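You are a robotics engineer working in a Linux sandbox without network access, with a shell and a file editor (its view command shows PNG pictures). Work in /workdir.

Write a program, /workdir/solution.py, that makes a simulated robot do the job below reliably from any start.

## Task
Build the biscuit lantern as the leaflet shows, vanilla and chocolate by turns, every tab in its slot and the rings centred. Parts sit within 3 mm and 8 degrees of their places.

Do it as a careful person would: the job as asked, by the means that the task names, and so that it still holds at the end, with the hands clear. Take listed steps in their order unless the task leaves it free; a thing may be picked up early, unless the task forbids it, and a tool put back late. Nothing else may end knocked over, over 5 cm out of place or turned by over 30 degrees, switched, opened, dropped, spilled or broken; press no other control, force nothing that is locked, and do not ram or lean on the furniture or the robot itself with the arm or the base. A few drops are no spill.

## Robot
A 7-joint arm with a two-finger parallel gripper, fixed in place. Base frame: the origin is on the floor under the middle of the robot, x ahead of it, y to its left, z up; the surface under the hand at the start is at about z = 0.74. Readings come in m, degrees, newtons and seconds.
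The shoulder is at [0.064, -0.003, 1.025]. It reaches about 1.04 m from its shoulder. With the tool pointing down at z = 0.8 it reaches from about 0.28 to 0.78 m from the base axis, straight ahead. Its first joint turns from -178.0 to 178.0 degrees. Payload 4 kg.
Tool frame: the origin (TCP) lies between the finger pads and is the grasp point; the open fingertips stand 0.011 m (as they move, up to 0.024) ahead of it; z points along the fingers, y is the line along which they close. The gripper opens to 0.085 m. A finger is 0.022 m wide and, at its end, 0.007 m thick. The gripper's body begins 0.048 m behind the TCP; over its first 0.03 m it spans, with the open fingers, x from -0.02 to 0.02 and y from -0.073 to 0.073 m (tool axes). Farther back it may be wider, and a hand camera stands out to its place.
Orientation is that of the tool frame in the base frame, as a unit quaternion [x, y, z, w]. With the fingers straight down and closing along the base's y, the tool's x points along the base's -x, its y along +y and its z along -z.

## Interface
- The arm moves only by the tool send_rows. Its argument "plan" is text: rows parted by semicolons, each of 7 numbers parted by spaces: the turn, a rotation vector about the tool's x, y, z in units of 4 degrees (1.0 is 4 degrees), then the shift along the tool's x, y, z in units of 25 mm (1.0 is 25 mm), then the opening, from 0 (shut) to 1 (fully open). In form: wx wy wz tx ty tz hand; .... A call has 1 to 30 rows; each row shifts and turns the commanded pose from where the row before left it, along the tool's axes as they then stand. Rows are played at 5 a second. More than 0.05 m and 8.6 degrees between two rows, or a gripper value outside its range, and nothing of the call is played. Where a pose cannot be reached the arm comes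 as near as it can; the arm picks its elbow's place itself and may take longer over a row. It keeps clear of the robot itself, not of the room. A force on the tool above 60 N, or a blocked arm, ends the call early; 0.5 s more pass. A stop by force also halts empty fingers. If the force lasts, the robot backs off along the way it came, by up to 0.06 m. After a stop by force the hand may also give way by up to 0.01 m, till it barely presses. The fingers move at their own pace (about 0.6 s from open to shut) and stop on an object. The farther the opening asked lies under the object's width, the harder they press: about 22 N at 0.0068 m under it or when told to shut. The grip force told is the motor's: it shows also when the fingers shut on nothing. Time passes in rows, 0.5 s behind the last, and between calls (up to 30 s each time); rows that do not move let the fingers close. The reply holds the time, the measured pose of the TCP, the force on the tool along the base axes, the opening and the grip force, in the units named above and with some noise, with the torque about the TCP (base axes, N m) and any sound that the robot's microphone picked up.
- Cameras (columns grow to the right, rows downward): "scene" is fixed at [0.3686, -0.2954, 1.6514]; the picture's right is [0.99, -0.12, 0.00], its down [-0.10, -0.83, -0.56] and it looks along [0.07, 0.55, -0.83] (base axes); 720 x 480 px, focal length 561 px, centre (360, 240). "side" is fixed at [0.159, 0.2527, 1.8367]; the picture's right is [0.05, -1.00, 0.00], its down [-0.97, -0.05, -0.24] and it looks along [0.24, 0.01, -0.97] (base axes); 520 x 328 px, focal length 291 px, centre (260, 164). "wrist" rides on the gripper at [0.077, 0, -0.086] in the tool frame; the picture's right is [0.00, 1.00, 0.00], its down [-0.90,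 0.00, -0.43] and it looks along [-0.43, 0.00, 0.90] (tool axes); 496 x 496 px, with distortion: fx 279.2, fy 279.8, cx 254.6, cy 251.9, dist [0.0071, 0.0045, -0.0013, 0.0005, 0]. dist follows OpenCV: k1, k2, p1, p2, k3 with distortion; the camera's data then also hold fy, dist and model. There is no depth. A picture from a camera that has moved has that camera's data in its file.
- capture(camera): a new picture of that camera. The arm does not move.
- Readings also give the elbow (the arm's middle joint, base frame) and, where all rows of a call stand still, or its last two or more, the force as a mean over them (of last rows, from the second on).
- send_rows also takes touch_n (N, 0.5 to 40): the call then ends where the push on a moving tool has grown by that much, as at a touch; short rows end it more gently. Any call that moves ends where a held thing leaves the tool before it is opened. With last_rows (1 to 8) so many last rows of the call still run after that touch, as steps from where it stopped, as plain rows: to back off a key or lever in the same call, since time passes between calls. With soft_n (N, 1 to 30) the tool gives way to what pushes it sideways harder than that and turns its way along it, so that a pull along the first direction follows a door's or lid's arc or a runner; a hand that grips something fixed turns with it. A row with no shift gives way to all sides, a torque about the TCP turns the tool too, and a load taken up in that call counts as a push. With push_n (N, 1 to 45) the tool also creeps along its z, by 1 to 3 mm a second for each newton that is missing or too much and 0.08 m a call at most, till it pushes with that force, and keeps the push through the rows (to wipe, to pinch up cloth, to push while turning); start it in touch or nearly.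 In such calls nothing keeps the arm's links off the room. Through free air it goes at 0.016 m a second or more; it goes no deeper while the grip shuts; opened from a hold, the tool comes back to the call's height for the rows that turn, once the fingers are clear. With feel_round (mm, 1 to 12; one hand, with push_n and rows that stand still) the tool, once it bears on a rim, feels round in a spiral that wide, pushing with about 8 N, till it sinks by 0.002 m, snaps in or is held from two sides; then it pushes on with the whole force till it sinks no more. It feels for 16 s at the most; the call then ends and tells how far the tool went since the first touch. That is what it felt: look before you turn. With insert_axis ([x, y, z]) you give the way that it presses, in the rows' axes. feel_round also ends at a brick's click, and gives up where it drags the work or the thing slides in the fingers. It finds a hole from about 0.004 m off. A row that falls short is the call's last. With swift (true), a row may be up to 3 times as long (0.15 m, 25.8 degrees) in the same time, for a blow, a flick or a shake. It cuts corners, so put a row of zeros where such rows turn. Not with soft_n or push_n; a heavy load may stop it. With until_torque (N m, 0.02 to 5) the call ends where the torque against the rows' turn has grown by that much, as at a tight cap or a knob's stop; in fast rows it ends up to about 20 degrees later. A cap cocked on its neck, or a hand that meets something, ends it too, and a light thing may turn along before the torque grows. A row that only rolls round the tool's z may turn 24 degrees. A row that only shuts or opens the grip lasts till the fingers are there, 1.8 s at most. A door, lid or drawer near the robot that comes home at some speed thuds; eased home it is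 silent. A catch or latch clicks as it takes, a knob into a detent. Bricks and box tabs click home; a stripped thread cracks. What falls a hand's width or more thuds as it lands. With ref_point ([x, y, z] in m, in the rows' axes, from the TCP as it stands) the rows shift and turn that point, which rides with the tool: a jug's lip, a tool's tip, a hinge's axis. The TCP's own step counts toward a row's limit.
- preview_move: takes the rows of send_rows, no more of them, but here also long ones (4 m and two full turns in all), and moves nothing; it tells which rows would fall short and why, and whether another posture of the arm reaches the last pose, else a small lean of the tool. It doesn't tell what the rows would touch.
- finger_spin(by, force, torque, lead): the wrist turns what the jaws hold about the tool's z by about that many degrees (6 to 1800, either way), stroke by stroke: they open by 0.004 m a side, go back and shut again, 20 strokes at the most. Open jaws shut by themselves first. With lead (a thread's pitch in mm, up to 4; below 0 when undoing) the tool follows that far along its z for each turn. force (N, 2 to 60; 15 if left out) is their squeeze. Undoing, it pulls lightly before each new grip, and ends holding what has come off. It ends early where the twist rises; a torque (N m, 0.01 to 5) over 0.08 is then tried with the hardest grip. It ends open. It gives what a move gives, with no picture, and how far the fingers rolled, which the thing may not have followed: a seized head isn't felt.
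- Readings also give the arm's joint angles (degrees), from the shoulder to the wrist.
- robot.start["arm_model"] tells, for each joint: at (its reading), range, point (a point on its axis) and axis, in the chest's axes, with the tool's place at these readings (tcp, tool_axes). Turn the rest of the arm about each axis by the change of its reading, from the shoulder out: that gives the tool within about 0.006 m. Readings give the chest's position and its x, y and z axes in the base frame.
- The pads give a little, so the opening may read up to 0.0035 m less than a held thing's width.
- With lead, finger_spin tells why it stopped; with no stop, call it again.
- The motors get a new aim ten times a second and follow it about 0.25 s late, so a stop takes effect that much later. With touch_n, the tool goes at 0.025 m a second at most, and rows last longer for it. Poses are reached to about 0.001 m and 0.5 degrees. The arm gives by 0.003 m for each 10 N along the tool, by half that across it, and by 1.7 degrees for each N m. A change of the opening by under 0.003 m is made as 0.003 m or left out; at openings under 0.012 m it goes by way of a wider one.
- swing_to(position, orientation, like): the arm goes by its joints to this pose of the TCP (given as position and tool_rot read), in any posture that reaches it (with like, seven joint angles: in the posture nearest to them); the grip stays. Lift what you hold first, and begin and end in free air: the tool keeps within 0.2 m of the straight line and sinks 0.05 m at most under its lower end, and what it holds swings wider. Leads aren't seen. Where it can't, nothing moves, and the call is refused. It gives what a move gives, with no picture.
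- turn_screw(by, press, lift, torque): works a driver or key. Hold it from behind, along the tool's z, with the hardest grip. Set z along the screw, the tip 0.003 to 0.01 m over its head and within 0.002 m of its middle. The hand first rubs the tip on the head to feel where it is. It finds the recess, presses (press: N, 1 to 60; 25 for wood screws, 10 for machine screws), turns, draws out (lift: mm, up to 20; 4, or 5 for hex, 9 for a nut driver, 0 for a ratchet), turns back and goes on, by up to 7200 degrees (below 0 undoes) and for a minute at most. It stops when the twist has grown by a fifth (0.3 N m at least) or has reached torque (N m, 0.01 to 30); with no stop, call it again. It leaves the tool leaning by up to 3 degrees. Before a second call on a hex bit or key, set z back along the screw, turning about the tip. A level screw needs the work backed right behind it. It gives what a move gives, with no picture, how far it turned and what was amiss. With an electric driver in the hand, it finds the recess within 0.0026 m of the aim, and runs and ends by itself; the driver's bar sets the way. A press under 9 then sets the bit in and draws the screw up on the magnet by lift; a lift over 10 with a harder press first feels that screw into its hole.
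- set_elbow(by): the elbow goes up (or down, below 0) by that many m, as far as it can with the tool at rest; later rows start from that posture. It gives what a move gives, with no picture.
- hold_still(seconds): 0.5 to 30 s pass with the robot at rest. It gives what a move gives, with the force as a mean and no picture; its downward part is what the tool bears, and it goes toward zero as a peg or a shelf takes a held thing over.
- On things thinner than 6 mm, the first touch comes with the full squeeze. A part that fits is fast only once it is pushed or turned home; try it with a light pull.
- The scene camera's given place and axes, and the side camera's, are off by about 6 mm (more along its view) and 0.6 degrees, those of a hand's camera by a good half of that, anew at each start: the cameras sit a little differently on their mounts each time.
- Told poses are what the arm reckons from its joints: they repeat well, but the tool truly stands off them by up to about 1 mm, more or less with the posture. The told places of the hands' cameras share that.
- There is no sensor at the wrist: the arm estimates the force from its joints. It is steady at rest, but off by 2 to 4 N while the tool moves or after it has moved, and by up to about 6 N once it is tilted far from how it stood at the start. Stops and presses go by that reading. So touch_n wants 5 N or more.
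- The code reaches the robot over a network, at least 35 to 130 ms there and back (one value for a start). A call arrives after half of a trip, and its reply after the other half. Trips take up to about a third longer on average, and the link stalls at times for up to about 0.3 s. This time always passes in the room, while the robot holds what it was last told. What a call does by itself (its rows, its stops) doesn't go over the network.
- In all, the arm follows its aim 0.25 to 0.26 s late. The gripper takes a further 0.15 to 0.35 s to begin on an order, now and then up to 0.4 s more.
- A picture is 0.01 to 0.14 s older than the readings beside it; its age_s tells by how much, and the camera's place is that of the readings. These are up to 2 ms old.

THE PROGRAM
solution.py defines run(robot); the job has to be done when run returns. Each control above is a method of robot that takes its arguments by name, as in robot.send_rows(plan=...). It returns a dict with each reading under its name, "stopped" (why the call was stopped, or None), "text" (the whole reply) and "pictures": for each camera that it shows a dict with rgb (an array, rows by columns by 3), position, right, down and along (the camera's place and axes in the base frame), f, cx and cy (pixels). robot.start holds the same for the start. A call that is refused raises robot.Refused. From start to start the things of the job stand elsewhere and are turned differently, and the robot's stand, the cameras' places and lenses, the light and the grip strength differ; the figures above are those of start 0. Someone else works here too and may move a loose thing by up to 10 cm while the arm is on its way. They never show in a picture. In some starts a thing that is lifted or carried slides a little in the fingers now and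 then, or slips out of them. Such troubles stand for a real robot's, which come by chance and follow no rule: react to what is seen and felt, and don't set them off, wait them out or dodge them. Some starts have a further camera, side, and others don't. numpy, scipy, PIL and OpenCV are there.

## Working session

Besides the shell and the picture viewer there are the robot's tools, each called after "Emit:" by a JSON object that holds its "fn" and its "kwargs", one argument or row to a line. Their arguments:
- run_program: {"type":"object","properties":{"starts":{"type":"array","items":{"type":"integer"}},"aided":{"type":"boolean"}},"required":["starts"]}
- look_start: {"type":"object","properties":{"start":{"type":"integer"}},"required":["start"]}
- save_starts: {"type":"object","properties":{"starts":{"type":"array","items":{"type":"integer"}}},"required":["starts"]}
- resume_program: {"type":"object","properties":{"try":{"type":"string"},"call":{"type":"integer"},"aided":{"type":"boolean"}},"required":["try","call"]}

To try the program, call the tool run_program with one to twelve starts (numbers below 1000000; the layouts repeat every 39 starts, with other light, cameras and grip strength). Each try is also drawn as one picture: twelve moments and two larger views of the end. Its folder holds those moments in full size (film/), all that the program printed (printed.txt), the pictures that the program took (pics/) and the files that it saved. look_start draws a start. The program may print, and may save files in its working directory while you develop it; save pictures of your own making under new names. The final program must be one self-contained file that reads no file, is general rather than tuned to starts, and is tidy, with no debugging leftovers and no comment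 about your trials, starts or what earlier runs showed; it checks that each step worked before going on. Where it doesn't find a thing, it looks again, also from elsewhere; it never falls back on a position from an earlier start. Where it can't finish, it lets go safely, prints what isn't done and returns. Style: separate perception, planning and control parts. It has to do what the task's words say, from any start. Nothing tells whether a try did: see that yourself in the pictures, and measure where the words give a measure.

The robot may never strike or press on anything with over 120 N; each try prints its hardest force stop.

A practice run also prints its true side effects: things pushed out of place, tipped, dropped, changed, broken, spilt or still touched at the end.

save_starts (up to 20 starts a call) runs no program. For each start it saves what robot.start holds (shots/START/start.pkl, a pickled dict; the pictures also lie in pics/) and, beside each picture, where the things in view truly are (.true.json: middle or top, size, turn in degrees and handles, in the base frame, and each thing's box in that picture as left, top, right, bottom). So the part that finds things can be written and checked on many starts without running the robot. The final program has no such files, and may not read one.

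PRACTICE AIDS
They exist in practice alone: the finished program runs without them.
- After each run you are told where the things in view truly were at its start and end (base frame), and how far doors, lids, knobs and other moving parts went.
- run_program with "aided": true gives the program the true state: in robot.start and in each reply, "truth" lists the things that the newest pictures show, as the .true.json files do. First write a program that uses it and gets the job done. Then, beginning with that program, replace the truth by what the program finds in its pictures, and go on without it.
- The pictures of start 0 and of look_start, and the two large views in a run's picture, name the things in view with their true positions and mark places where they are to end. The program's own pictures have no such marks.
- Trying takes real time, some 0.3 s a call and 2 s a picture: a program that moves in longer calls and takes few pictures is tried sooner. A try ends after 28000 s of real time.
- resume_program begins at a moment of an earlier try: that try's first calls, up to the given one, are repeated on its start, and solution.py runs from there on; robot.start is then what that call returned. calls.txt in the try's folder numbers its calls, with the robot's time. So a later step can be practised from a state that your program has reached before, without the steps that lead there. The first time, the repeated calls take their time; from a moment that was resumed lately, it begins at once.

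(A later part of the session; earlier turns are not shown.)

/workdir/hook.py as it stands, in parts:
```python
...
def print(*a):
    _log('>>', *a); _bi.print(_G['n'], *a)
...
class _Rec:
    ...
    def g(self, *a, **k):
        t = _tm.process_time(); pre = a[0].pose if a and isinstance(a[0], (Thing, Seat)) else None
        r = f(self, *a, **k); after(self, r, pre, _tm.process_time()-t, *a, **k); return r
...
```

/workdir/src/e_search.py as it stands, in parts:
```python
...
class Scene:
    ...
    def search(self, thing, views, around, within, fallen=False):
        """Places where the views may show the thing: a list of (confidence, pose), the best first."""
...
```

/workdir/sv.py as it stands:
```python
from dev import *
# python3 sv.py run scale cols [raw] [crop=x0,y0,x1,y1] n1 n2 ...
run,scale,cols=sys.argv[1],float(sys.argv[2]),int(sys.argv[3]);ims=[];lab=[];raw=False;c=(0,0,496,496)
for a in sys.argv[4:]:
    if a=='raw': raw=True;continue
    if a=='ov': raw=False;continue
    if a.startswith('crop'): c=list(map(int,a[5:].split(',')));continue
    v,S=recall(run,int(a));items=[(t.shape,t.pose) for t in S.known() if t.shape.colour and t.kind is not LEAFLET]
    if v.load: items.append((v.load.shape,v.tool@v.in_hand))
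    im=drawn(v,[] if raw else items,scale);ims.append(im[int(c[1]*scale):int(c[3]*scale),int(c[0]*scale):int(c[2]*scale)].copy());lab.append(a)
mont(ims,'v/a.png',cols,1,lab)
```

View /workdir/v/a.png

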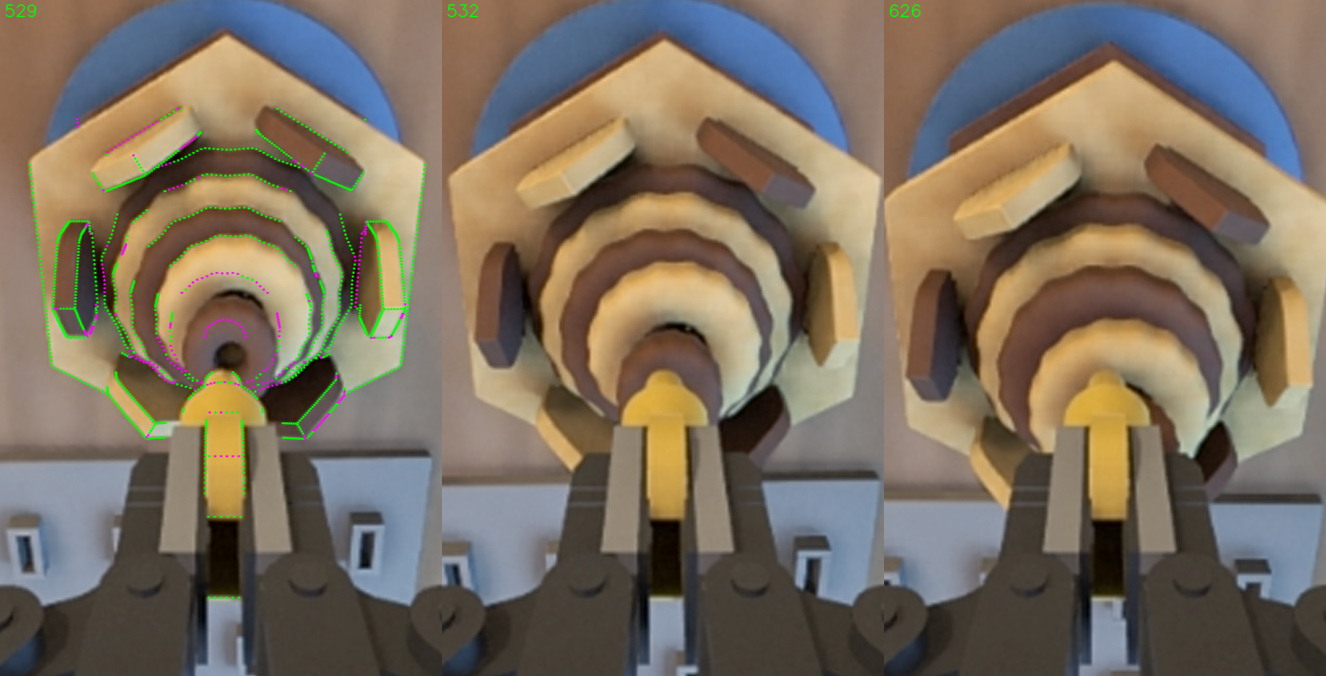

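```bash
cd /workdir && export OMP_NUM_THREADS=1; for r in runs/016* runs/018*; do echo $r; awk '/STEP 12/{f=1} /STEP 13/{f=0} f' $r/log.txt | grep "pinch\|seated\|track\| held" | cut -c1-150 | head -9; done; awk '/STEP 12/{f=1} /STEP 13/{f=0} f' runs/018_start12/log.txt | cut -c1-170
```

```text
runs/016_start3
341  613  track True 0.82/0.85 0.75/0.80 0.83/0.86 0.83/0.85 [(0.68, 0.83)] [0.2 0.6 -0.1 -0.0 -0.0 -6.5] T[-196.2  234.3 -107.9] y6 t0
343  615  track True 0.80/0.82 0.79/0.79 0.79/0.79 0.82/0.82 [(0.67, 0.82)] [0.3 -0.1 0.1 -0.0 0.0 -0.8] T[-196.5  234.4 -107.8] y6 t0
348  623  pinch 28.6>29.5/0.7 28.4>29.5/2.2
352  628  held 0.72/0.74 [0.3 -0.1 0.3 -0.0 0.7 0.1] dent 0.1 0.4s T[-1.2 -0.5 57.3] y-0 t0
355  632  held 0.73/0.75 [-0.4 -0.1 -0.0 0.0 0.6 0.0] dent 0.2 0.4s T[-1.1 -1.2 36. ] y0 t0
360  637  seated smallest ring True 0.74/0.74 0.76/0.77 [0.5 0.7 0.0 0.0 0.0 0.0] T[-1.2 -1.  33.4] y-0 t0
runs/016_start4
349  650  track True 0.93/0.93 0.83/0.85 0.92/0.92 0.92/0.92 [(0.76, 0.92)] [-0.3 0.5 -0.1 -0.0 0.0 7.5] T[  46.5  296.4 -108.2] y3 t0
351  652  track True 0.83/0.85 0.83/0.81 0.83/0.82 0.82/0.82 [(0.69, 0.82)] [-0.1 -0.3 0.0 0.0 0.0 2.7] T[  46.3  296.6 -108.2] y6 t0
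354  658  pinch 28.6>29.7/6.1
358  664  held 0.73/0.75 [-0.2 -0.4 0.3 0.2 0.8 -0.1] dent 0.2 0.4s T[-1.2 -0.2 57.1] y1 t0
361  668  held 0.77/0.78 [-1.2 0.1 1.4 0.1 -0.2 -0.0] dent 0.1 0.4s T[-2.1 -0.5 34. ] y1 t0
366  674  seated smallest ring True 0.82/0.81 0.87/0.88 [-1.1 0.0 -0.0 0.0 0.0 0.0] T[ 0.7 -0.4 32.9] y0 t0
runs/018_start0
351  649  track True 0.85/0.88 0.85/0.88 0.84/0.87 0.85/0.86 [(0.74, 0.85)] [-0.0 -0.0 -0.1 -0.0 0.0 -0.2] T[-180.9  159.7 -107.8] y-7 t0
353  651  track True 0.85/0.87 0.84/0.85 0.84/0.86 0.85/0.85 [(0.74, 0.85)] [0.0 0.1 -0.0 -0.0 0.0 -0.9] T[-181.   159.6 -107.8] y-8 t0
362  664  pinch 28.6>28.8/1.4 27.7>28.8/9.0 28.1>28.8/1.8 27.7>28.8/2.2
366  670  held 0.87/0.86 [-2.4 0.3 0.7 -0.1 6.4 -0.0] dent 0.2 0.4s T[-0.6 -1.7 56.9] y1 t0
368  675  held 0.76/0.78 [-0.7 -0.2 0.0 0.1 0.6 -0.0] dent 0.3 0.3s T[-0.6  0.7 58.5] y1 t0
370  677  held 0.77/0.79 [-0.5 -0.1 0.0 0.1 0.5 -0.0] dent 0.3 0.4s T[ 1.  -1.2 58.3] y1 t0
373  680  held 0.72/0.74 [-0.8 -0.2 0.0 0.1 0.6 0.0] dent 0.3 0.4s T[ 0.4 -1.  36.3] y1 t0
378  685  seated smallest ring True 0.79/0.79 0.79/0.81 [0.2 0.7 0.0 0.0 0.0 0.0] T[ 0.4 -1.3 33.2] y1 t0
runs/018_start11
352  661  track True 0.84/0.87 0.91/0.91 0.91/0.91 0.91/0.91 [(0.78, 0.91)] [0.3 -0.4 -0.0 0.0 0.0 4.3] T[-223.4  205.3 -108.1] y-10 t0
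354  663  track True 0.87/0.86 0.86/0.85 0.86/0.85 0.85/0.85 [(0.74, 0.85)] [-0.1 0.1 -0.0 0.0 -0.0 0.3] T[-223.6  205.3 -108.1] y-10 t0
359  671  pinch 28.6>29.4/1.9 28.2>29.4/2.5
363  677  held 0.77/0.79 [0.6 0.3 0.8 -0.2 0.4 -0.1] dent 0.1 0.4s T[ 1.5  0.1 57.4] y-0 t0
366  681  held 0.72/0.73 [0.9 0.4 1.0 -0.2 0.7 -0.1] dent 0.2 0.3s T[ 0.9  0.3 36.1] y-0 t0
374  690  seated smallest ring True 0.73/0.74 0.75/0.75 [0.0 0.2 0.0 0.0 0.0 0.0] T[ 0.6 -0.1 33.2] y-0 t0
687 1244  track True 0.78/0.92 0.78/0.93 [(0.26, 0.78)] [0.3 -0.3 1.1 1.5 1.1 0.8] T[ 1.6 -1.8 34.2] y0 t0
689 1247  track True 0.93/0.92 0.79/0.93 [(0.33, 0.79)] [0.1 0.1 -0.2 -0.3 0.1 -0.2] T[ 1.6 -1.9 34. ] y0 t0
702 1268  pinch 28.6>31.4/20.0 29.0>31.4/20.9 29.4>31.4/20.3 29.8>31.4/19.8 30.2>31.4/1.7 30.0>31.4/2.4
runs/018_start12
340  588  track True 0.82/0.85 0.82/0.83 0.82/0.83 0.82/0.83 [(0.72, 0.82)] [1.2 0.5 -0.1 0.0 0.0 1.2] T[-181.4  214.2 -108.3] y10 t0
342  590  track True 0.85/0.86 0.84/0.82 0.82/0.83 0.83/0.83 [(0.74, 0.83)] [-0.1 -0.2 0.0 0.0 0.0 2.3] T[-181.6  214.2 -108.3] y-10 t0
351  604    stop send_rows stopped in row 1: the held thing left the tool; the commanded pose is now t [0.3, 2.9, 0.7] 0.0272 0.1
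355  608  pinch 28.6>38.9/0.2 28.4>28.8/0.0 27.7>27.5/0.1 26.3>27.2/0.1 26.0>26.5/0.5 25.3>26.5/2.9
359  614  held 0.78/0.78 [-5.5 0.1 9.2 -0.0 -5.1 -0.1] dent 0.4 0.3s T[-4.  -5.3 48.3] y-0 t0
361  620  held 0.72/0.74 [0.3 0.6 0.1 -0.3 0.5 -0.1] dent 0.5 0.3s T[ 0.1 -0.5 58.2] y-0 t0
364  623  held 0.77/0.79 [0.4 0.5 0.3 -0.2 0.6 -0.1] dent 0.6 0.4s T[-0.2 -0.1 35.5] y-0 t0
369  629  seated smallest ring True 0.45/0.45 0.47/0.45 [0.9 -0.4 0.0 0.0 0.0 0.0] T[-1.3 -0.5 32.5] y-0 t0
runs/018_start26
353  635  track True 0.82/0.85 0.80/0.83 0.80/0.83 0.80/0.81 [(0.7, 0.8)] [0.1 -0.2 -0.0 0.0 0.0 1.0] T[-221.3  178.4 -107.4] y9 t0
355  637  track True 0.81/0.83 0.79/0.81 0.79/0.81 0.79/0.79 [(0.71, 0.79)] [-0.0 -0.1 -0.0 0.0 0.0 0.3] T[-221.3  178.4 -107.5] y9 t0
360  645  pinch 28.6>29.7/1.5 28.4>29.1/2.9
364  650  held 0.78/0.78 [-2.2 0.1 2.9 -0.1 5.2 0.1] dent 0.3 0.3s T[-3.1 -1.5 56.6] y1 t0
366  655  held 0.82/0.83 [-0.0 -0.6 2.2 0.4 -7.8 0.2] dent -0.0 0.4s T[-2.4 -1.1 57.8] y0 t0
368  665  held 0.84/0.85 [0.7 0.1 1.8 -0.1 -7.2 0.0] dent -0.1 0.4s T[-2.7 -1.5 59.7] y1 t0
371  668  held 0.86/0.85 [0.5 0.2 0.3 -0.2 0.4 0.1] dent 0.1 0.0s T[-1.5 -1.5 38.6] y0 t0
376  674  seated smallest ring False 0.69/0.69 0.92/0.93 [0.7 1.9 -1.2 3.2 -1.4 -1.2] T[-0.5 -3.  32.9] y-1 t0
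381  685  seated smallest ring False 0.80/0.81 0.83/0.84 [1.1 2.6 0.0 0.0 0.0 -1.6] T[-0.3 -3.4 33.8] y-1 t0
runs/018_start29
325  572  track True 0.79/0.84 0.79/0.84 0.85/0.88 0.85/0.86 [(0.74, 0.85)] [-0.5 0.1 -0.1 -0.0 -0.0 2.6] T[-170.5  185.1 -107.8] y-0 t0
327  573  track False 0.54/0.48 0.54/0.48 0.54/0.49 0.18/0.18 [(0.0, 0.18)] [0.0 0.0 0.0 0.0 0.0 0.0] T[-170.5  185.1 -107.8] y-0 t0
337  618  track True 0.79/0.83 0.79/0.83 0.79/0.84 0.79/0.82 [(0.68, 0.79)] [-0.2 -0.3 -0.2 0.0 0.0 0.2] T[-185.3  133.5 -107.8] y-2 t0
339  619  track True 0.85/0.87 0.80/0.82 0.85/0.86 0.86/0.87 [(0.73, 0.86)] [0.1 0.1 -0.0 -0.0 -0.0 1.4] T[-185.5  133.6 -107.8] y-1 t0
342  624  pinch 28.6>29.6/2.6
346  631  held 0.79/0.81 [0.0 -0.3 -0.3 0.1 0.3 0.0] dent 0.0 0.4s T[-0.1  0.3 57.9] y0 t0
349  634  held 0.75/0.76 [-0.2 -0.1 0.5 -0.1 0.4 -0.0] dent -0.1 0.4s T[-0.2 -0.2 35.6] y0 t0
354  640  seated smallest ring True 0.84/0.84 0.88/0.89 [-0.3 -0.3 -0.0 0.0 0.0 0.0] T[ 0.1 -0.  33.5] y0 t0
runs/018_start3
344  617  track True 0.83/0.86 0.82/0.85 0.82/0.84 0.82/0.84 [(0.72, 0.82)] [0.0 0.8 -0.1 -0.0 -0.0 1.4] T[-194.1  234.2 -107.9] y11 t0
346  619  track True 0.80/0.82 0.78/0.79 0.78/0.79 0.81/0.81 [(0.71, 0.81)] [0.3 0.0 0.0 -0.0 -0.0 -1.0] T[-194.4  234.1 -107.9] y10 t0
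349  624  pinch 28.6>29.3/2.3
353  630  held 0.70/0.72 [-0.0 -0.1 0.1 0.0 0.4 0.1] dent 0.1 0.4s T[-1.1 -0.4 57.9] y0 t0
356  633  held 0.68/0.70 [-0.0 -0.3 0.1 0.1 0.1 0.1] dent 0.2 0.4s T[-1.1 -0.7 36.2] y0 t0
361  638  seated smallest ring True 0.81/0.80 0.81/0.82 [0.5 0.0 0.0 0.0 0.0 0.0] T[-1.  -1.1 33.5] y0 t0
337  582 ==== STEP 12 smallest ring
337  582 CHOOSE smallest ring [149.5 689.9 760.3] y-58.9 t0.0 w29 cost 2.4 lean 0/0 [36  0 73 15] [ 75   0  67 -14]  3.6s
340  588  track True 0.82/0.85 0.82/0.83 0.82/0.83 0.82/0.83 [(0.72, 0.82)] [1.2 0.5 -0.1 0.0 0.0 1.2] T[-181.4  214.2 -108.3] y10 t0
342  590  track True 0.85/0.86 0.84/0.82 0.82/0.83 0.83/0.83 [(0.74, 0.83)] [-0.1 -0.2 0.0 0.0 0.0 2.3] T[-181.6  214.2 -108.3] y-10 t0
343  591  settle [0.3 0.5 0.1 0.2 0.1 0.1]
344  594  feel True [0.2 -0.3 -0.0 0.1 0.3 -0.3]
351  604    stop send_rows stopped in row 1: the held thing left the tool; the commanded pose is now t [0.3, 2.9, 0.7] 0.0272 0.1
355  608  pinch 28.6>38.9/0.2 28.4>28.8/0.0 27.7>27.5/0.1 26.3>27.2/0.1 26.0>26.5/0.5 25.3>26.5/2.9
356  610  route [(0.983), (0.953)] 0.1s
359  614  held 0.78/0.78 [-5.5 0.1 9.2 -0.0 -5.1 -0.1] dent 0.4 0.3s T[-4.  -5.3 48.3] y-0 t0
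359  614  follow True 0.93/0.94 [0.0 -0.1 0.4 -0.0 0.0 0.0] T[ 0.1 -0.1 -0.2] y-30 t0
361  620  held 0.72/0.74 [0.3 0.6 0.1 -0.3 0.5 -0.1] dent 0.5 0.3s T[ 0.1 -0.5 58.2] y-0 t0
361  620  follow True 0.92/0.93 [0.4 -0.4 -0.5 0.0 -0.0 -0.1] T[-0.5 -0.  -0.7] y-30 t0
363  623  feel True left 2.9
364  623  held 0.77/0.79 [0.4 0.5 0.3 -0.2 0.6 -0.1] dent 0.6 0.4s T[-0.2 -0.1 35.5] y-0 t0
364  623  follow True 0.92/0.94 [-0.4 0.2 0.0 0.0 -0.0 0.0] T[-0.1  0.1 -0.7] y-30 t0
365  625  settle [0.0 0.0 -0.0 -0.0 0.1 0.3]
366  626  feel True left -1.3
369  629  follow True 0.93/0.94 [0.3 -0.1 -0.3 0.0 -0.0 0.0] T[-0.3 -0.1 -1. ] y-30 t0
369  629  seated smallest ring True 0.45/0.45 0.47/0.45 [0.9 -0.4 0.0 0.0 0.0 0.0] T[-1.3 -0.5 32.5] y-0 t0
```

```bash
cd /workdir && export OMP_NUM_THREADS=1; python3 sv.py 018_start12 2.6 4 crop=185,190,315,380 342 raw 359 364 369; cp v/a.png v/b.png;  python3 sv.py 018_start26 2.6 4 crop=185,190,315,380 355 raw 364 368 376; python3 -c "
import cv2,numpy as np
cv2.imwrite('v/a.png',np.vstack([cv2.imread('v/b.png'),cv2.imread('v/a.png')]))"; sed -n 343,358p runs/018_start12/calls.txt | cut -c1-220
```

```text
343 590.7 s send_rows
344 593.7 s send_rows
345 595.7 s send_rows
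346 597.0 s send_rows
347 598.1 s send_rows
348 599.3 s send_rows
349 600.5 s send_rows
350 601.5 s send_rows
351 603.5 s send_rows
352 604.7 s send_rows
353 605.9 s send_rows
354 607.0 s send_rows
355 608.2 s send_rows
356 610.4 s send_rows
357 613.0 s swing_to
358 614.0 s swing_to
```

View /workdir/v/a.png

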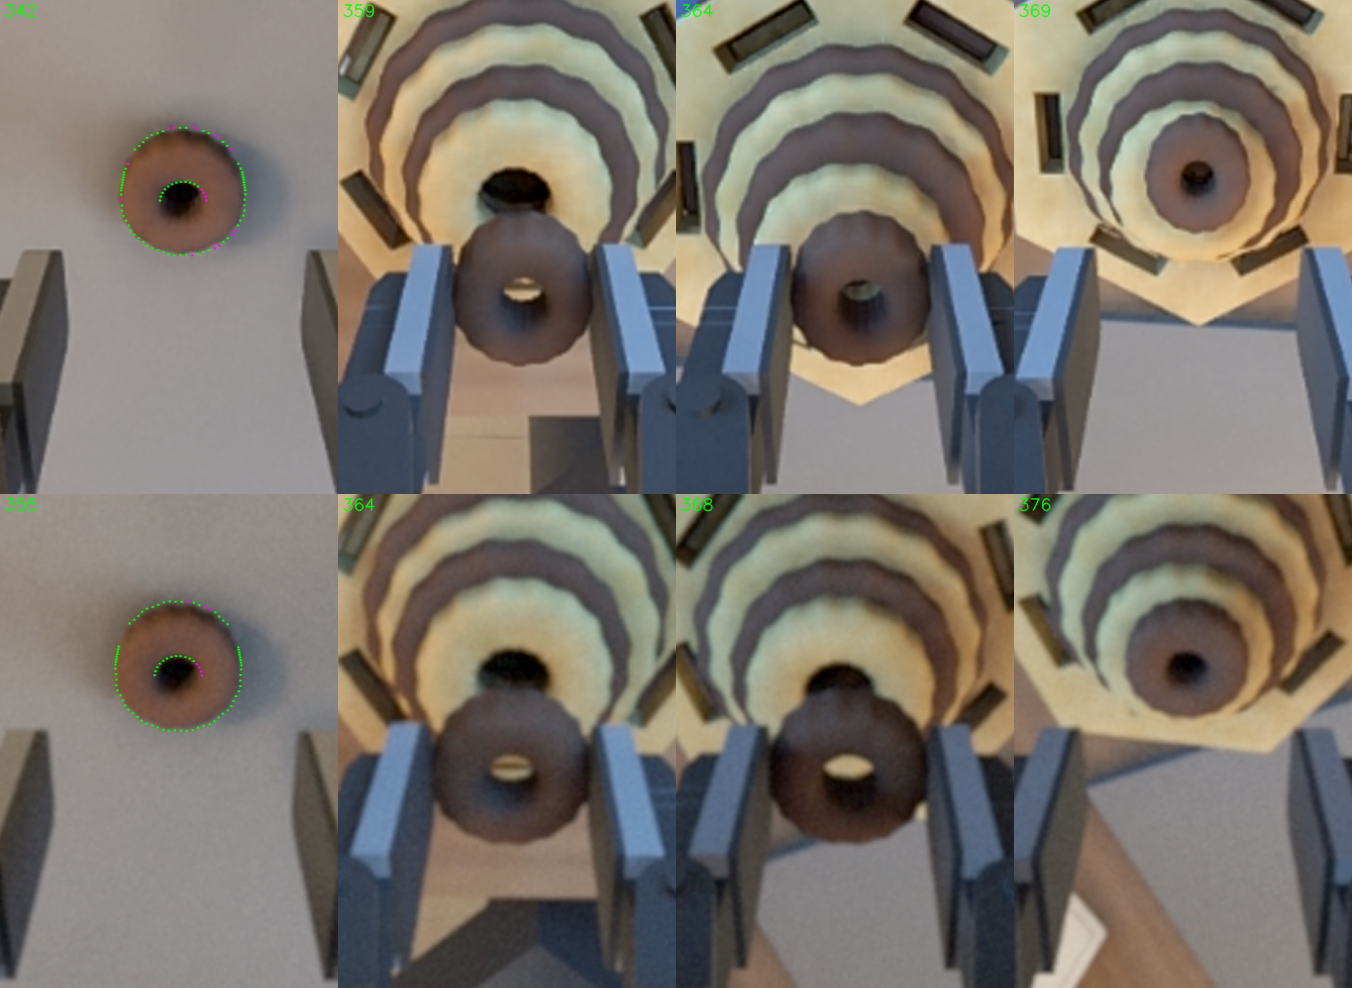

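```bash
cd /workdir; awk '$1>=360 && $1<=420 || $1>=545' runs/018_start26/log.txt | grep -v "settle\|follow" | cut -c1-175
```

```text
360  645  pinch 28.6>29.7/1.5 28.4>29.1/2.9
361  647  route [(0.984), (0.954)] 0.1s
364  650  held 0.78/0.78 [-2.2 0.1 2.9 -0.1 5.2 0.1] dent 0.3 0.3s T[-3.1 -1.5 56.6] y1 t0
366  655  held 0.82/0.83 [-0.0 -0.6 2.2 0.4 -7.8 0.2] dent -0.0 0.4s T[-2.4 -1.1 57.8] y0 t0
368  665  held 0.84/0.85 [0.7 0.1 1.8 -0.1 -7.2 0.0] dent -0.1 0.4s T[-2.7 -1.5 59.7] y1 t0
370  668  feel True left 3.0
371  668  held 0.86/0.85 [0.5 0.2 0.3 -0.2 0.4 0.1] dent 0.1 0.0s T[-1.5 -1.5 38.6] y0 t0
373  671  feel True left -0.5
376  674  seated smallest ring False 0.69/0.69 0.92/0.93 [0.7 1.9 -1.2 3.2 -1.4 -1.2] T[-0.5 -3.  32.9] y-1 t0
381  685  seated smallest ring False 0.80/0.81 0.83/0.84 [1.1 2.6 0.0 0.0 0.0 -1.6] T[-0.3 -3.4 33.8] y-1 t0
381  685 CHOOSE smallest ring [332.7 399.6 913.3] y-136.5 t0.0 w29 cost 2.5 lean 0/0 [ 89   0  61 -34] [ 88   0  61 -10]  4.7s
384  695  track True 0.81/0.84 0.81/0.83 [(0.29, 0.81)] [1.0 -0.3 -0.7 -0.7 2.8 0.5] T[-1.  -3.6 33. ] y-1 t0
386  696  track True 0.81/0.83 0.82/0.82 [(0.32, 0.82)] [-0.6 -0.2 1.0 0.6 -1.7 -1.2] T[-0.8 -3.3 34.1] y-2 t0
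388  701  feel True [-0.6 -0.2 0.6 -0.1 0.0 -0.0]
389  702  pinch 28.6>29.7/3.3
392  706  held 0.73/0.75 [1.0 -0.3 1.3 0.1 0.1 0.0] dent 0.3 0.3s T[-1.   0.2 58.1] y0 t0
394  709  feel True left 3.5
395  709  held 0.69/0.70 [0.9 -0.2 0.9 0.0 0.4 -0.0] dent 0.4 0.3s T[-1.8 -0.6 37.8] y1 t0
397  712  feel True left -0.3
400  715  seated smallest ring True 0.77/0.76 0.78/0.80 [1.0 -0.5 -0.0 0.0 0.0 0.0] T[-2.4 -0.9 34.1] y1 t0
400  715 ==== STEP 13 chocolate leaf
400  715 CHOOSE chocolate leaf [443.  237.9 762.4] y-47.2 t0.0 w34 cost 1.2 lean 0/0 [105   0  36  11] [102   0  50 -12]  1.7s
401  718  route [(1.001), (0.882)] 0.1s
404  721  track True 0.88/0.86 0.82/0.80 0.81/0.79 0.82/0.80 [(0.6, 0.82)] [-0.3 0.5 -0.1 -0.0 0.0 -0.5] T[-0.2 -1.1  0.7] y-1 t0
406  722  track True 0.87/0.85 0.81/0.79 0.81/0.79 0.84/0.79 [(0.61, 0.84)] [0.3 -0.2 -0.0 -0.0 0.0 1.4] T[ 0.1 -1.2  0.6] y1 t0
408  727  feel True [-0.6 -0.0 -0.1 0.0 -0.0 -0.1]
413  732  pinch 33.7>33.9/0.0 32.8>33.9/1.9 32.6>33.6/3.4
414  735  route [(0.995), (0.935)] 0.2s
417  740  held 0.70/0.71 [-0.2 0.1 0.7 -0.2 -1.1 0.1] dent 0.0 0.4s T[ 0.2  1.6 -0.4] y1 t0
419  744  feel True left 10.0
420  744  held 0.65/0.64 [-0.1 -0.2 0.9 0.1 -1.0 0.1] dent 0.3 0.4s T[-0.5  1.8 -0.4] y0 t1
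546  926  seated vanilla leaf True 0.81/0.82 0.82/0.83 [-0.8 0.2 -0.0 -0.0 -0.0 0.0] T[ 0.9 -0.1  0.3] y0 t0
546  926 ==== STEP 19 finial
546  926 CHOOSE finial [656.3   5.6 748.6] y-143.3 t70.3 w32 cost 6.7 lean 40/30 [101  75  38  46] [120 -22  19  33]  0.8s
547  928  route [(0.99), (0.85)] 0.1s
550  933  track True 0.54/0.52 0.55/0.52 [(0.55, 0.55)] [-0.4 -2.7 -1.2 0.0 5.9 2.9] T?
552  935  track False 0.50/0.49 0.43/0.45 [(0.45, 0.43)] [0.0 0.0 0.0 0.0 0.0 0.0] T?
552  935 >> Trying again: the finial was not where it was seen.
559  963  find finial None [(0.44, 0.4), (0.45, 0.42), (0.44, 0.43)] 1.6s
584 1007  find finial [656.9   6.3 744.9] y-163.2 t54.4 [(0.43, 0.48), (0.45, 0.5), (0.45, 0.5)] 9.8s
584 1007 CHOOSE finial [656.9   6.3 744.9] y-163.2 t54.4 w6 cost 3.4 lean 30/50 [ 57  25  76 -38] [72 38 93 45]  12.6s
587 1026  track False 0.50/0.49 0.45/0.46 0.35/0.36 0.35/0.36 [(0.34, 0.35)] [0.0 0.0 0.0 0.0 0.0 0.0] T?
587 1026 >> Trying again: the finial was not where it was seen.
594 1050  find finial [638.4  16.1 750.7] y78.8 t94.9 [(0.46, 0.44), (0.64, 0.69), (0.46, 0.44)] 1.4s
594 1050 CHOOSE finial [638.4  16.1 750.7] y78.8 t94.9 w32 cost 22.6 lean 18/18 [39 -8 86 -4] [77 23 51 96] DETOUR 4.0s
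597 1061  track True 0.44/0.43 0.69/0.68 0.71/0.71 0.71/0.72 [(0.73, 0.71)] [0.4 0.5 0.3 5.2 -0.7 -5.3] T?
598 1085  swing True [   0.9   85.1  135.5    3.9   39.2 -118.1  169.3] [  -2.01   84.76 -179.96    0.    174.35  116.83  -10.48]
599 1085  track True 0.75/0.76 0.80/0.80 [(0.78, 0.8)] [-0.2 0.3 0.3 -0.2 0.0 -0.9] T?
602 1090  feel True [5.4 -0.2 9.0 0.3 -0.2 -0.2]
604 1091 >> Trying again: the fingers did not get hold of the finial.
604 1091 >> Trying again: there is no way to take the finial.
605 1093  route None 0.1s
605 1093 >> Trying again: there is no clear way for the hand.
606 1094  route None 0.1s
606 1094 >> Trying again: there is no clear way for the hand.
607 1095  route None 0.1s
607 1095 >> Trying again: there is no clear way for the hand.
608 1096  route None 0.1s
608 1096 >> Trying again: there is no clear way for the hand.
609 1097  route None 0.1s
609 1097 >> Trying again: there is no clear way for the hand.
609 1097 >> Not done: the finial could not be put in its place. Not in place: finial.
610 1099 END real 1183 cpu 133 rss 406
```

View /workdir/runs/018_start26/film.png

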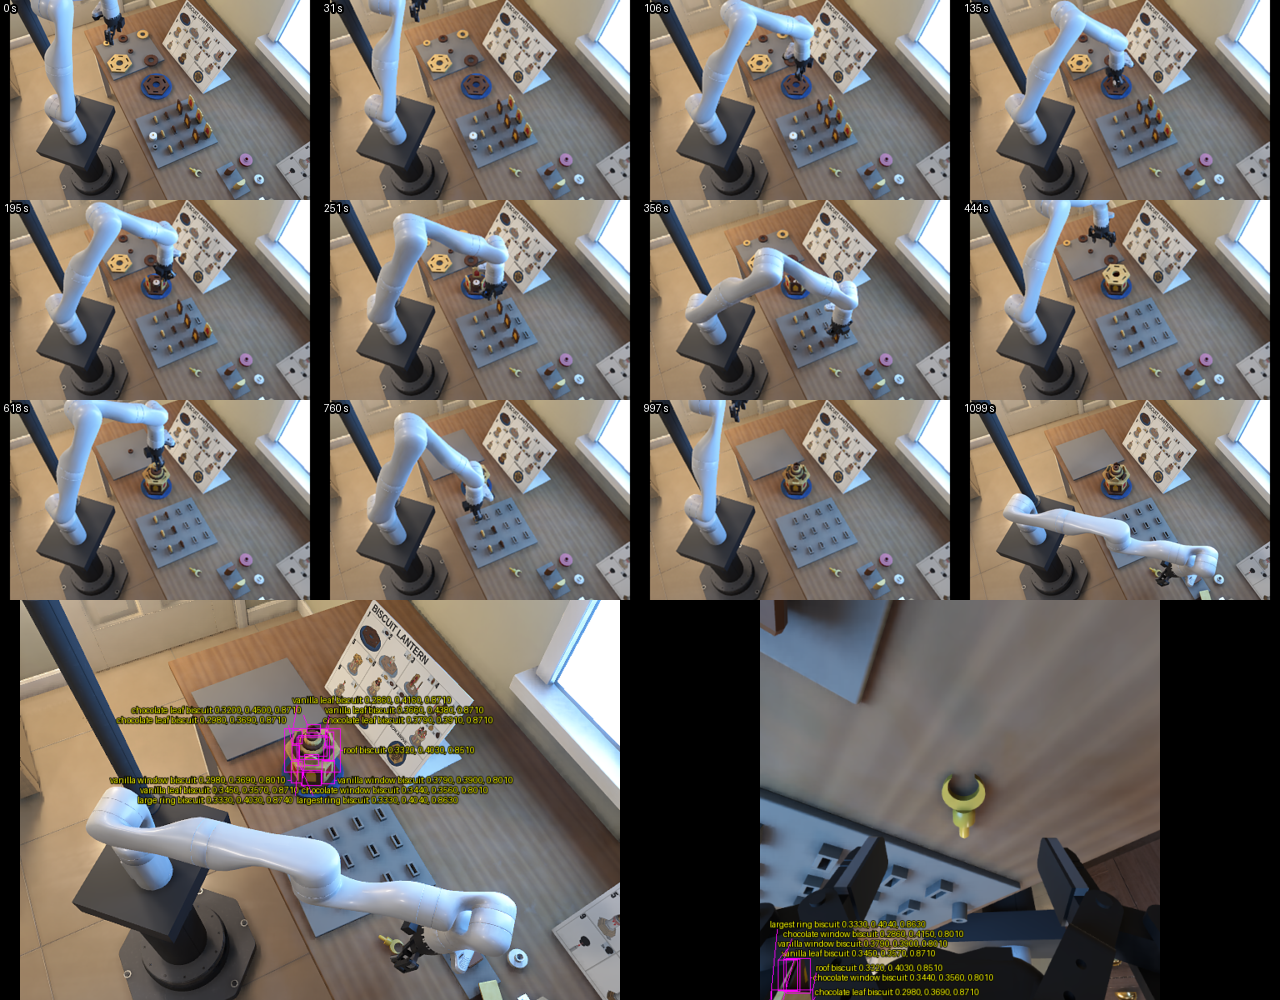

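```bash
cd /workdir; awk '$1>=238 && $1<=260 || $1>=524 && $1<=765' runs/018_start11/log.txt | grep -v "settle\|follow\|route" | cut -c1-175
```

```text
238  467  feel True left 2.8
239  467  held 0.77/0.76 [-0.4 0.5 0.9 -0.1 0.0 -0.1] dent -0.0 0.5s T[-0.7 -0.6 -1.8] y0 t0
244  474  feel True left -0.7
247  477  seated largest ring True 0.79/0.80 0.85/0.86 [-0.6 0.1 -0.0 0.0 0.0 0.0] T[-0.1 -0.6  0.3] y0 t0
247  477 ==== STEP 9 large ring
247  477 >> Trying again: there is no way to take the large ring.
524  914  held 0.77/0.80 [-0.7 -0.0 0.2 -0.2 0.1 0.2] dent 0.4 0.7s T[ 0.  -0.5 -0.4] y0 t0
526  918  feel True left 0.4
527  918  held 0.72/0.76 [-1.1 -0.3 0.0 -0.0 -0.3 0.1] dent 0.5 0.6s T[-0.  -0.6  0.4] y0 t0
530  922  seated vanilla leaf True 0.81/0.82 0.81/0.82 [-0.4 0.5 -0.0 0.0 0.0 -0.4] T[-0.1  0.9 -0.5] y-0 t0
530  922 ==== STEP 19 finial
530  922 CHOOSE finial [526.4 209.1 766. ] y130.4 t0.0 w6 cost 0.0 lean 0/0 [ 91   0  46 -73] [83  0 66 73]  0.2s
534  935  track True 0.84/0.84 0.83/0.84 0.83/0.84 0.83/0.83 [(0.79, 0.83)] [0.4 0.4 -0.5 -0.0 -0.0 0.3] T?
536  936  track True 0.83/0.82 0.81/0.81 0.81/0.81 0.83/0.81 [(0.71, 0.83)] [-0.2 -0.3 0.3 0.0 -0.0 -0.2] T?
538  941  feel True [0.2 0.6 -0.6 0.2 0.2 0.1]
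539  942  shut 0.0>6.1/25.7
540  945    load 6.1/25.1
541  948    stop swing_to the held thing left the tool; the commanded pose is now the measured one [0.8, -1.3, -0.1] 0.0 21.5
541  948  swing False [ 34.6  35.6   1.2  85.9  -0.6  58.5 -35.5] [61.44 27.    0.   75.11 -0.07 77.86 73.6 ]
541  948    load 0.0/21.5
542  949  shut 0.0>0.0/21.3
543  950 >> Trying again: the finial slipped out of the fingers.
550  976  find finial [547.  265.2 767.2] y-14.6 t152.9 [(0.46, 0.43), (0.59, 0.61), (0.5, 0.51)] 1.6s
550  976 >> Trying again: there is no way to take the finial.
557  994  find finial [549.1 264.3 767.2] y166.7 t168.5 [(0.55, 0.54), (0.56, 0.53), (0.53, 0.49)] 1.5s
557  994 >> Trying again: there is no way to take the finial.
564 1012  find finial None [(0.48, 0.46), (0.5, 0.51), (0.5, 0.49)] 1.6s
589 1047  find finial None [(0.42, 0.47), (0.43, 0.47), (0.41, 0.44)] 5.9s
589 1047 >> Trying again: the finial was not found.
615 1096  find finial None [(0.42, 0.48), (0.42, 0.49), (0.42, 0.48)] 6.3s
615 1096 >> Trying again: the finial was not found.
641 1145  find finial [543.3 265.2 759. ] y172.6 t76.0 [(0.41, 0.47), (0.62, 0.77), (0.54, 0.58)] 6.8s
641 1145 CHOOSE finial [543.3 265.2 759. ] y172.6 t76.0 w6 cost 5.6 lean 26/50 [ 35 -11  95 -25] [ 94 -51  72 130]  7.3s
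644 1160  track True 0.58/0.60 0.77/0.78 0.71/0.71 0.71/0.73 [(0.61, 0.71)] [-0.9 0.3 0.3 0.1 1.2 0.3] T?
646 1162  track True 0.73/0.73 0.81/0.80 [(0.68, 0.81)] [0.2 -0.1 -0.4 0.1 -0.2 0.2] T?
648 1167  feel True [-0.2 -0.6 -0.3 -0.2 0.1 0.0]
649 1168  shut 0.0>6.1/24.9
650 1170    load 6.1/25.4
653 1180  held 0.71/0.72 [-2.3 -0.2 3.7 0.5 1.4 -0.4] dent 0.5 0.8s T?
655 1182  held 0.63/0.67 [-0.5 1.1 -0.0 -0.9 0.1 -0.3] dent 0.5 0.6s T?
657 1185  feel True left 19.4
658 1185  held 0.69/0.67 [0.2 0.3 0.1 -0.2 0.4 -0.2] dent 0.5 0.7s T?
661 1192  feel True left 0.5
662 1192  held 0.69/0.77 [2.1 1.0 -3.6 -0.2 0.0 -0.3] dent 0.0 0.6s T?
668 1202  feel True left 0.1
669 1202  held 0.70/0.76 [-0.1 -0.4 -0.3 0.4 -0.1 -0.0] dent 0.0 0.7s T?
672 1206  seated finial True 0.86/0.84 0.85/0.87 [1.6 -0.8 -0.0 0.0 -0.0 -0.8] T?
678 1221  seated largest ring True 0.85/0.83 0.86/0.82 [-0.7 0.2 0.0 0.0 0.0 0.0] T[-0.  -0.6 -0.2] y0 t0
678 1221  seated large ring True 0.93/0.92 0.92/0.90 [0.3 -0.2 -0.0 0.0 0.0 0.0] T[ 0.1 -0.  -0.2] y-0 t0
678 1221  seated middle ring True 0.92/0.92 0.93/0.92 [0.2 -0.3 -0.0 0.0 0.0 0.0] T[ 0.1  0.1 10.8] y-0 t0
678 1221  seated small ring True 0.97/0.97 0.98/0.98 [0.4 0.3 0.0 0.0 0.0 0.0] T[ 0.4 -0.4 21.8] y-0 t0
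678 1221  seated smallest ring False 0.86/0.95 0.87/0.96 [0.4 2.0 0.1 0.0 -0.0 0.0] T[ 1.6 -1.7 32.9] y-0 t0
679 1221  seated smallest ring False 0.39/0.98 0.39/0.97 False 
684 1231  seated smallest ring False 0.73/0.75 0.80/0.83 [0.4 2.1 0.1 0.0 0.0 -0.4] T[ 1.9 -1.8 33.1] y-1 t0
684 1231  seated chocolate leaf True 0.89/0.88 0.91/0.88 [-0.0 0.3 -0.2 -0.0 -0.0 0.6] T[ 0.3  0.5 -0.4] y0 t0
684 1231  seated vanilla leaf True 0.85/0.86 0.85/0.86 [0.0 0.5 -0.1 0.0 -0.0 -0.2] T[-0.2 -0.1 -0.3] y1 t0
684 1231  seated chocolate leaf True 0.90/0.91 0.91/0.87 [-0.2 0.6 -0.1 -0.0 -0.0 -0.6] T[-0.5 -0.8 -0.3] y-1 t0
684 1231  seated vanilla leaf True 0.86/0.87 0.89/0.88 [0.7 0.5 -0.1 0.0 -0.0 0.4] T[ 0.1 -0.  -0.3] y1 t0
684 1231  seated chocolate leaf True 0.85/0.81 0.88/0.85 [0.2 -0.6 -0.1 -0.0 0.0 -0.4] T[-0.9  0.1 -0.2] y-1 t0
684 1231  seated vanilla leaf True 0.83/0.81 0.83/0.79 [-0.7 0.2 -0.1 0.0 0.0 -0.2] T[-0.3  0.4 -0.2] y-0 t0
684 1231  seated finial True 0.74/0.73 0.81/0.84 [-0.9 -0.8 -1.5 -0.1 -0.1 -0.2] T?
684 1231 ==== STEP 12 smallest ring
684 1231 CHOOSE smallest ring [298.9 436.2 912.6] y-135.5 t0.1 w29 cost 4.3 lean 0/0 [ 86   0  62 -16] [86  0 62 28]  6.7s
687 1244  track True 0.78/0.92 0.78/0.93 [(0.26, 0.78)] [0.3 -0.3 1.1 1.5 1.1 0.8] T[ 1.6 -1.8 34.2] y0 t0
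689 1247  track True 0.93/0.92 0.79/0.93 [(0.33, 0.79)] [0.1 0.1 -0.2 -0.3 0.1 -0.2] T[ 1.6 -1.9 34. ] y0 t0
691 1251  feel True [-0.5 0.3 -0.1 0.0 0.1 -0.0]
702 1268  pinch 28.6>31.4/20.0 29.0>31.4/20.9 29.4>31.4/20.3 29.8>31.4/19.8 30.2>31.4/1.7 30.0>31.4/2.4
703 1270    load 31.4/2.6
705 1273  held 0.47/0.49 [6.6 0.2 2.3 -0.0 2.6 -0.0] dent 0.2 0.5s T[  0.7   6.7 100.8] y-0 t0
707 1276  held 0.44/0.46 [-0.1 0.1 -0.1 -0.0 0.2 -0.0] dent 0.3 0.4s T[ -0.1   0.2 102.9] y-0 t0
709 1282  feel True left 2.3
709 1282    load 30.1/0.0
710 1283    TEXT ['heard: thud, thud']
710 1283 >> Trying again: the smallest ring slipped out of the fingers.
718 1308  find smallest ring None [(0.5, 0.51), (0.43, 0.67), (0.43, 0.4)] 6.2s
728 1338  find smallest ring None [(0.42, 0.4), (0.5, 0.74), (0.46, 0.64)] 6.0s
754 1381  find smallest ring [262.1 574.8 750.4] y89.9 t0.0 [(0.46, 0.45), (0.53, 0.54), (0.5, 0.52)] 14.6s
754 1381 CHOOSE smallest ring [262.1 574.8 750.4] y89.9 t0.0 w29 cost 4.3 lean 0/0 [68  0 54 64] [86  0 62 28]  34.6s
758 1409  track True 0.49/0.46 0.56/0.57 0.47/0.49 0.55/0.54 [(0.49, 0.55)] [-0.9 -1.7 0.1 0.0 -0.0 -1.8] T[ -34.2  134.8 -118.1] y-1 t0
760 1410  track False 0.49/0.45 0.38/0.40 0.46/0.46 0.41/0.41 [(0.43, 0.41)] [0.0 0.0 0.0 0.0 0.0 0.0] T[ -34.2  134.8 -118.1] y-1 t0
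760 1410 >> Trying again: the smallest ring was not where it was seen.
```

View /workdir/runs/018_start11/film.png

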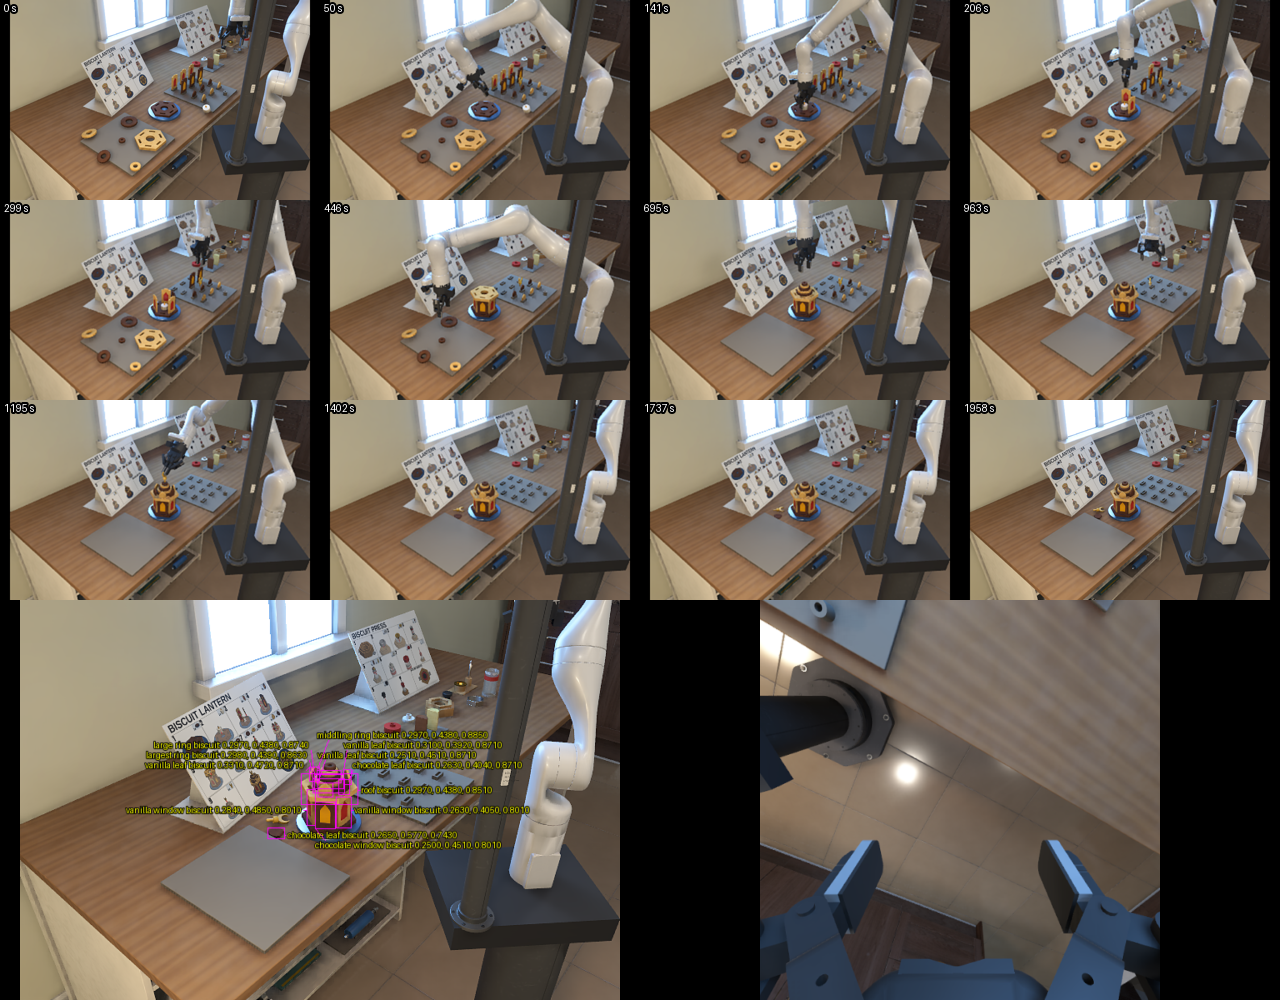

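```bash
cd /workdir; python3 - <<'EOF'
import glob,re,collections,numpy as np
T=[];nt=0;n=0
for f in sorted(glob.glob('runs/01[68]*/log.txt')):
    name=None
    for l in open(f):
        if 'CHOOSE' in l: name=re.search(r'CHOOSE (.*?) \[',l).group(1)
        if ' pinch ' in l:
            tr=[tuple(map(float,m)) for m in re.findall(r'([\d.]+)>([\d.]+)/([\d.]+)',l)];n+=1
            if max(t[2] for t in tr)>7 or len(tr)>4: print(f[5:16],name,tr)
            T+=[(name,f[5:16],*t,tr[-1][1]) for t in tr]
print(n,len(T))
for key in ('window','leaf','roof','largest','large ','middle','small ','smallest'):
    R=np.array([t[2:] for t in T if key in t[0]+' ']);d=collections.defaultdict(list)
    for a,o,f,w in R: d[round(a,1)].append(f)
    print(key,'final width',np.percentile(R[:,3],[0,50,100]))
    if key in('window','leaf'):
        for a in sorted(d): print('    ',a,len(d[a]),np.percentile(d[a],[0,25,50,75,100]).round(1))
R=np.array([t[2:] for t in T]);g=R[:,1]-R[:,0]
for lo,hi in ((0,.25),(.25,.6),(.6,1),(1,1.5),(1.5,2),(2,3),(3,5),(5,8),(8,50)):
    m=(R[:,2]>=lo)&(R[:,2]<hi);print(lo,hi,m.sum(),np.percentile(g[m],[5,50,95]).round(2) if m.any() else '')
EOF
```

```text
016_start3/ chocolate window [(5.5, 6.0, 27.8), (5.9, 6.0, 0.8), (4.9, 6.0, 6.0)]
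018_start0/ vanilla window [(5.5, 6.4, 19.2), (5.9, 6.4, 0.5), (5.2, 6.4, 2.6)]
018_start0/ chocolate window [(5.5, 6.4, 18.2), (5.9, 6.4, 1.4), (5.2, 6.4, 2.7)]
018_start0/ roof [(45.5, 45.6, 0.6), (44.5, 45.2, 1.5), (44.0, 45.2, 8.6), (44.4, 45.2, 1.1), (44.0, 45.2, 2.4)]
018_start0/ smallest ring [(28.6, 28.8, 1.4), (27.7, 28.8, 9.0), (28.1, 28.8, 1.8), (27.7, 28.8, 2.2)]
018_start11 smallest ring [(28.6, 31.4, 20.0), (29.0, 31.4, 20.9), (29.4, 31.4, 20.3), (29.8, 31.4, 19.8), (30.2, 31.4, 1.7), (30.0, 31.4, 2.4)]
018_start12 smallest ring [(28.6, 38.9, 0.2), (28.4, 28.8, 0.0), (27.7, 27.5, 0.1), (26.3, 27.2, 0.1), (26.0, 26.5, 0.5), (25.3, 26.5, 2.9)]
018_start29 chocolate window [(5.5, 6.1, 25.5), (5.9, 6.1, 0.2), (5.0, 6.1, 5.1)]
018_start3/ chocolate window [(5.5, 5.5, 26.5), (5.9, 6.0, 0.0), (4.9, 5.5, 5.5)]
147 351
window final width [5.5 6.4 6.5]
     4.9 2 [5.5 5.6 5.8 5.9 6. ]
     5.0 1 [5.1 5.1 5.1 5.1 5.1]
     5.2 19 [2.6 3.5 4.2 4.6 5. ]
     5.3 15 [3.1 3.7 3.8 4.  4.5]
     5.5 48 [ 0.   0.2  0.8  3.2 27.8]
     5.9 5 [0.  0.2 0.5 0.8 1.4]
leaf final width [33.5 33.9 34. ]
     32.4 1 [3.3 3.3 3.3 3.3 3.3]
     32.5 4 [2.6 2.8 3.4 3.9 4. ]
     32.6 6 [2.4 2.4 2.5 2.6 3.4]
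     32.7 8 [1.7 1.8 2.  2.5 3.7]
     32.8 24 [1.3 2.  2.5 2.8 4. ]
     32.9 24 [1.5 1.9 2.2 2.3 2.8]
     33.4 1 [1.2 1.2 1.2 1.2 1.2]
     33.7 48 [0.  0.6 0.8 1.  1.8]
roof final width [45.1 45.2 45.3]
largest final width [78.8 80.6 81.6]
large  final width [68.3 69.9 70.8]
middle final width [55.7 57.3 57.6]
small  final width [42.5 43.2 43.5]
smallest final width [26.5  29.35 31.4 ]
0 0.25 53 [-0.2  0.3  1. ]
0.25 0.6 20 [0.1  0.5  1.01]
0.6 1 40 [0.19 0.3  0.9 ]
1 1.5 39 [0.2  0.4  1.01]
1.5 2 41 [0.5 1.1 1.3]
2 3 85 [0.6 1.1 1.3]
3 5 57 [0.8 1.2 1.2]
5 8 5 [0.7 1.1 1.1]
8 50 11 [0.25 1.1  2.6 ]
```

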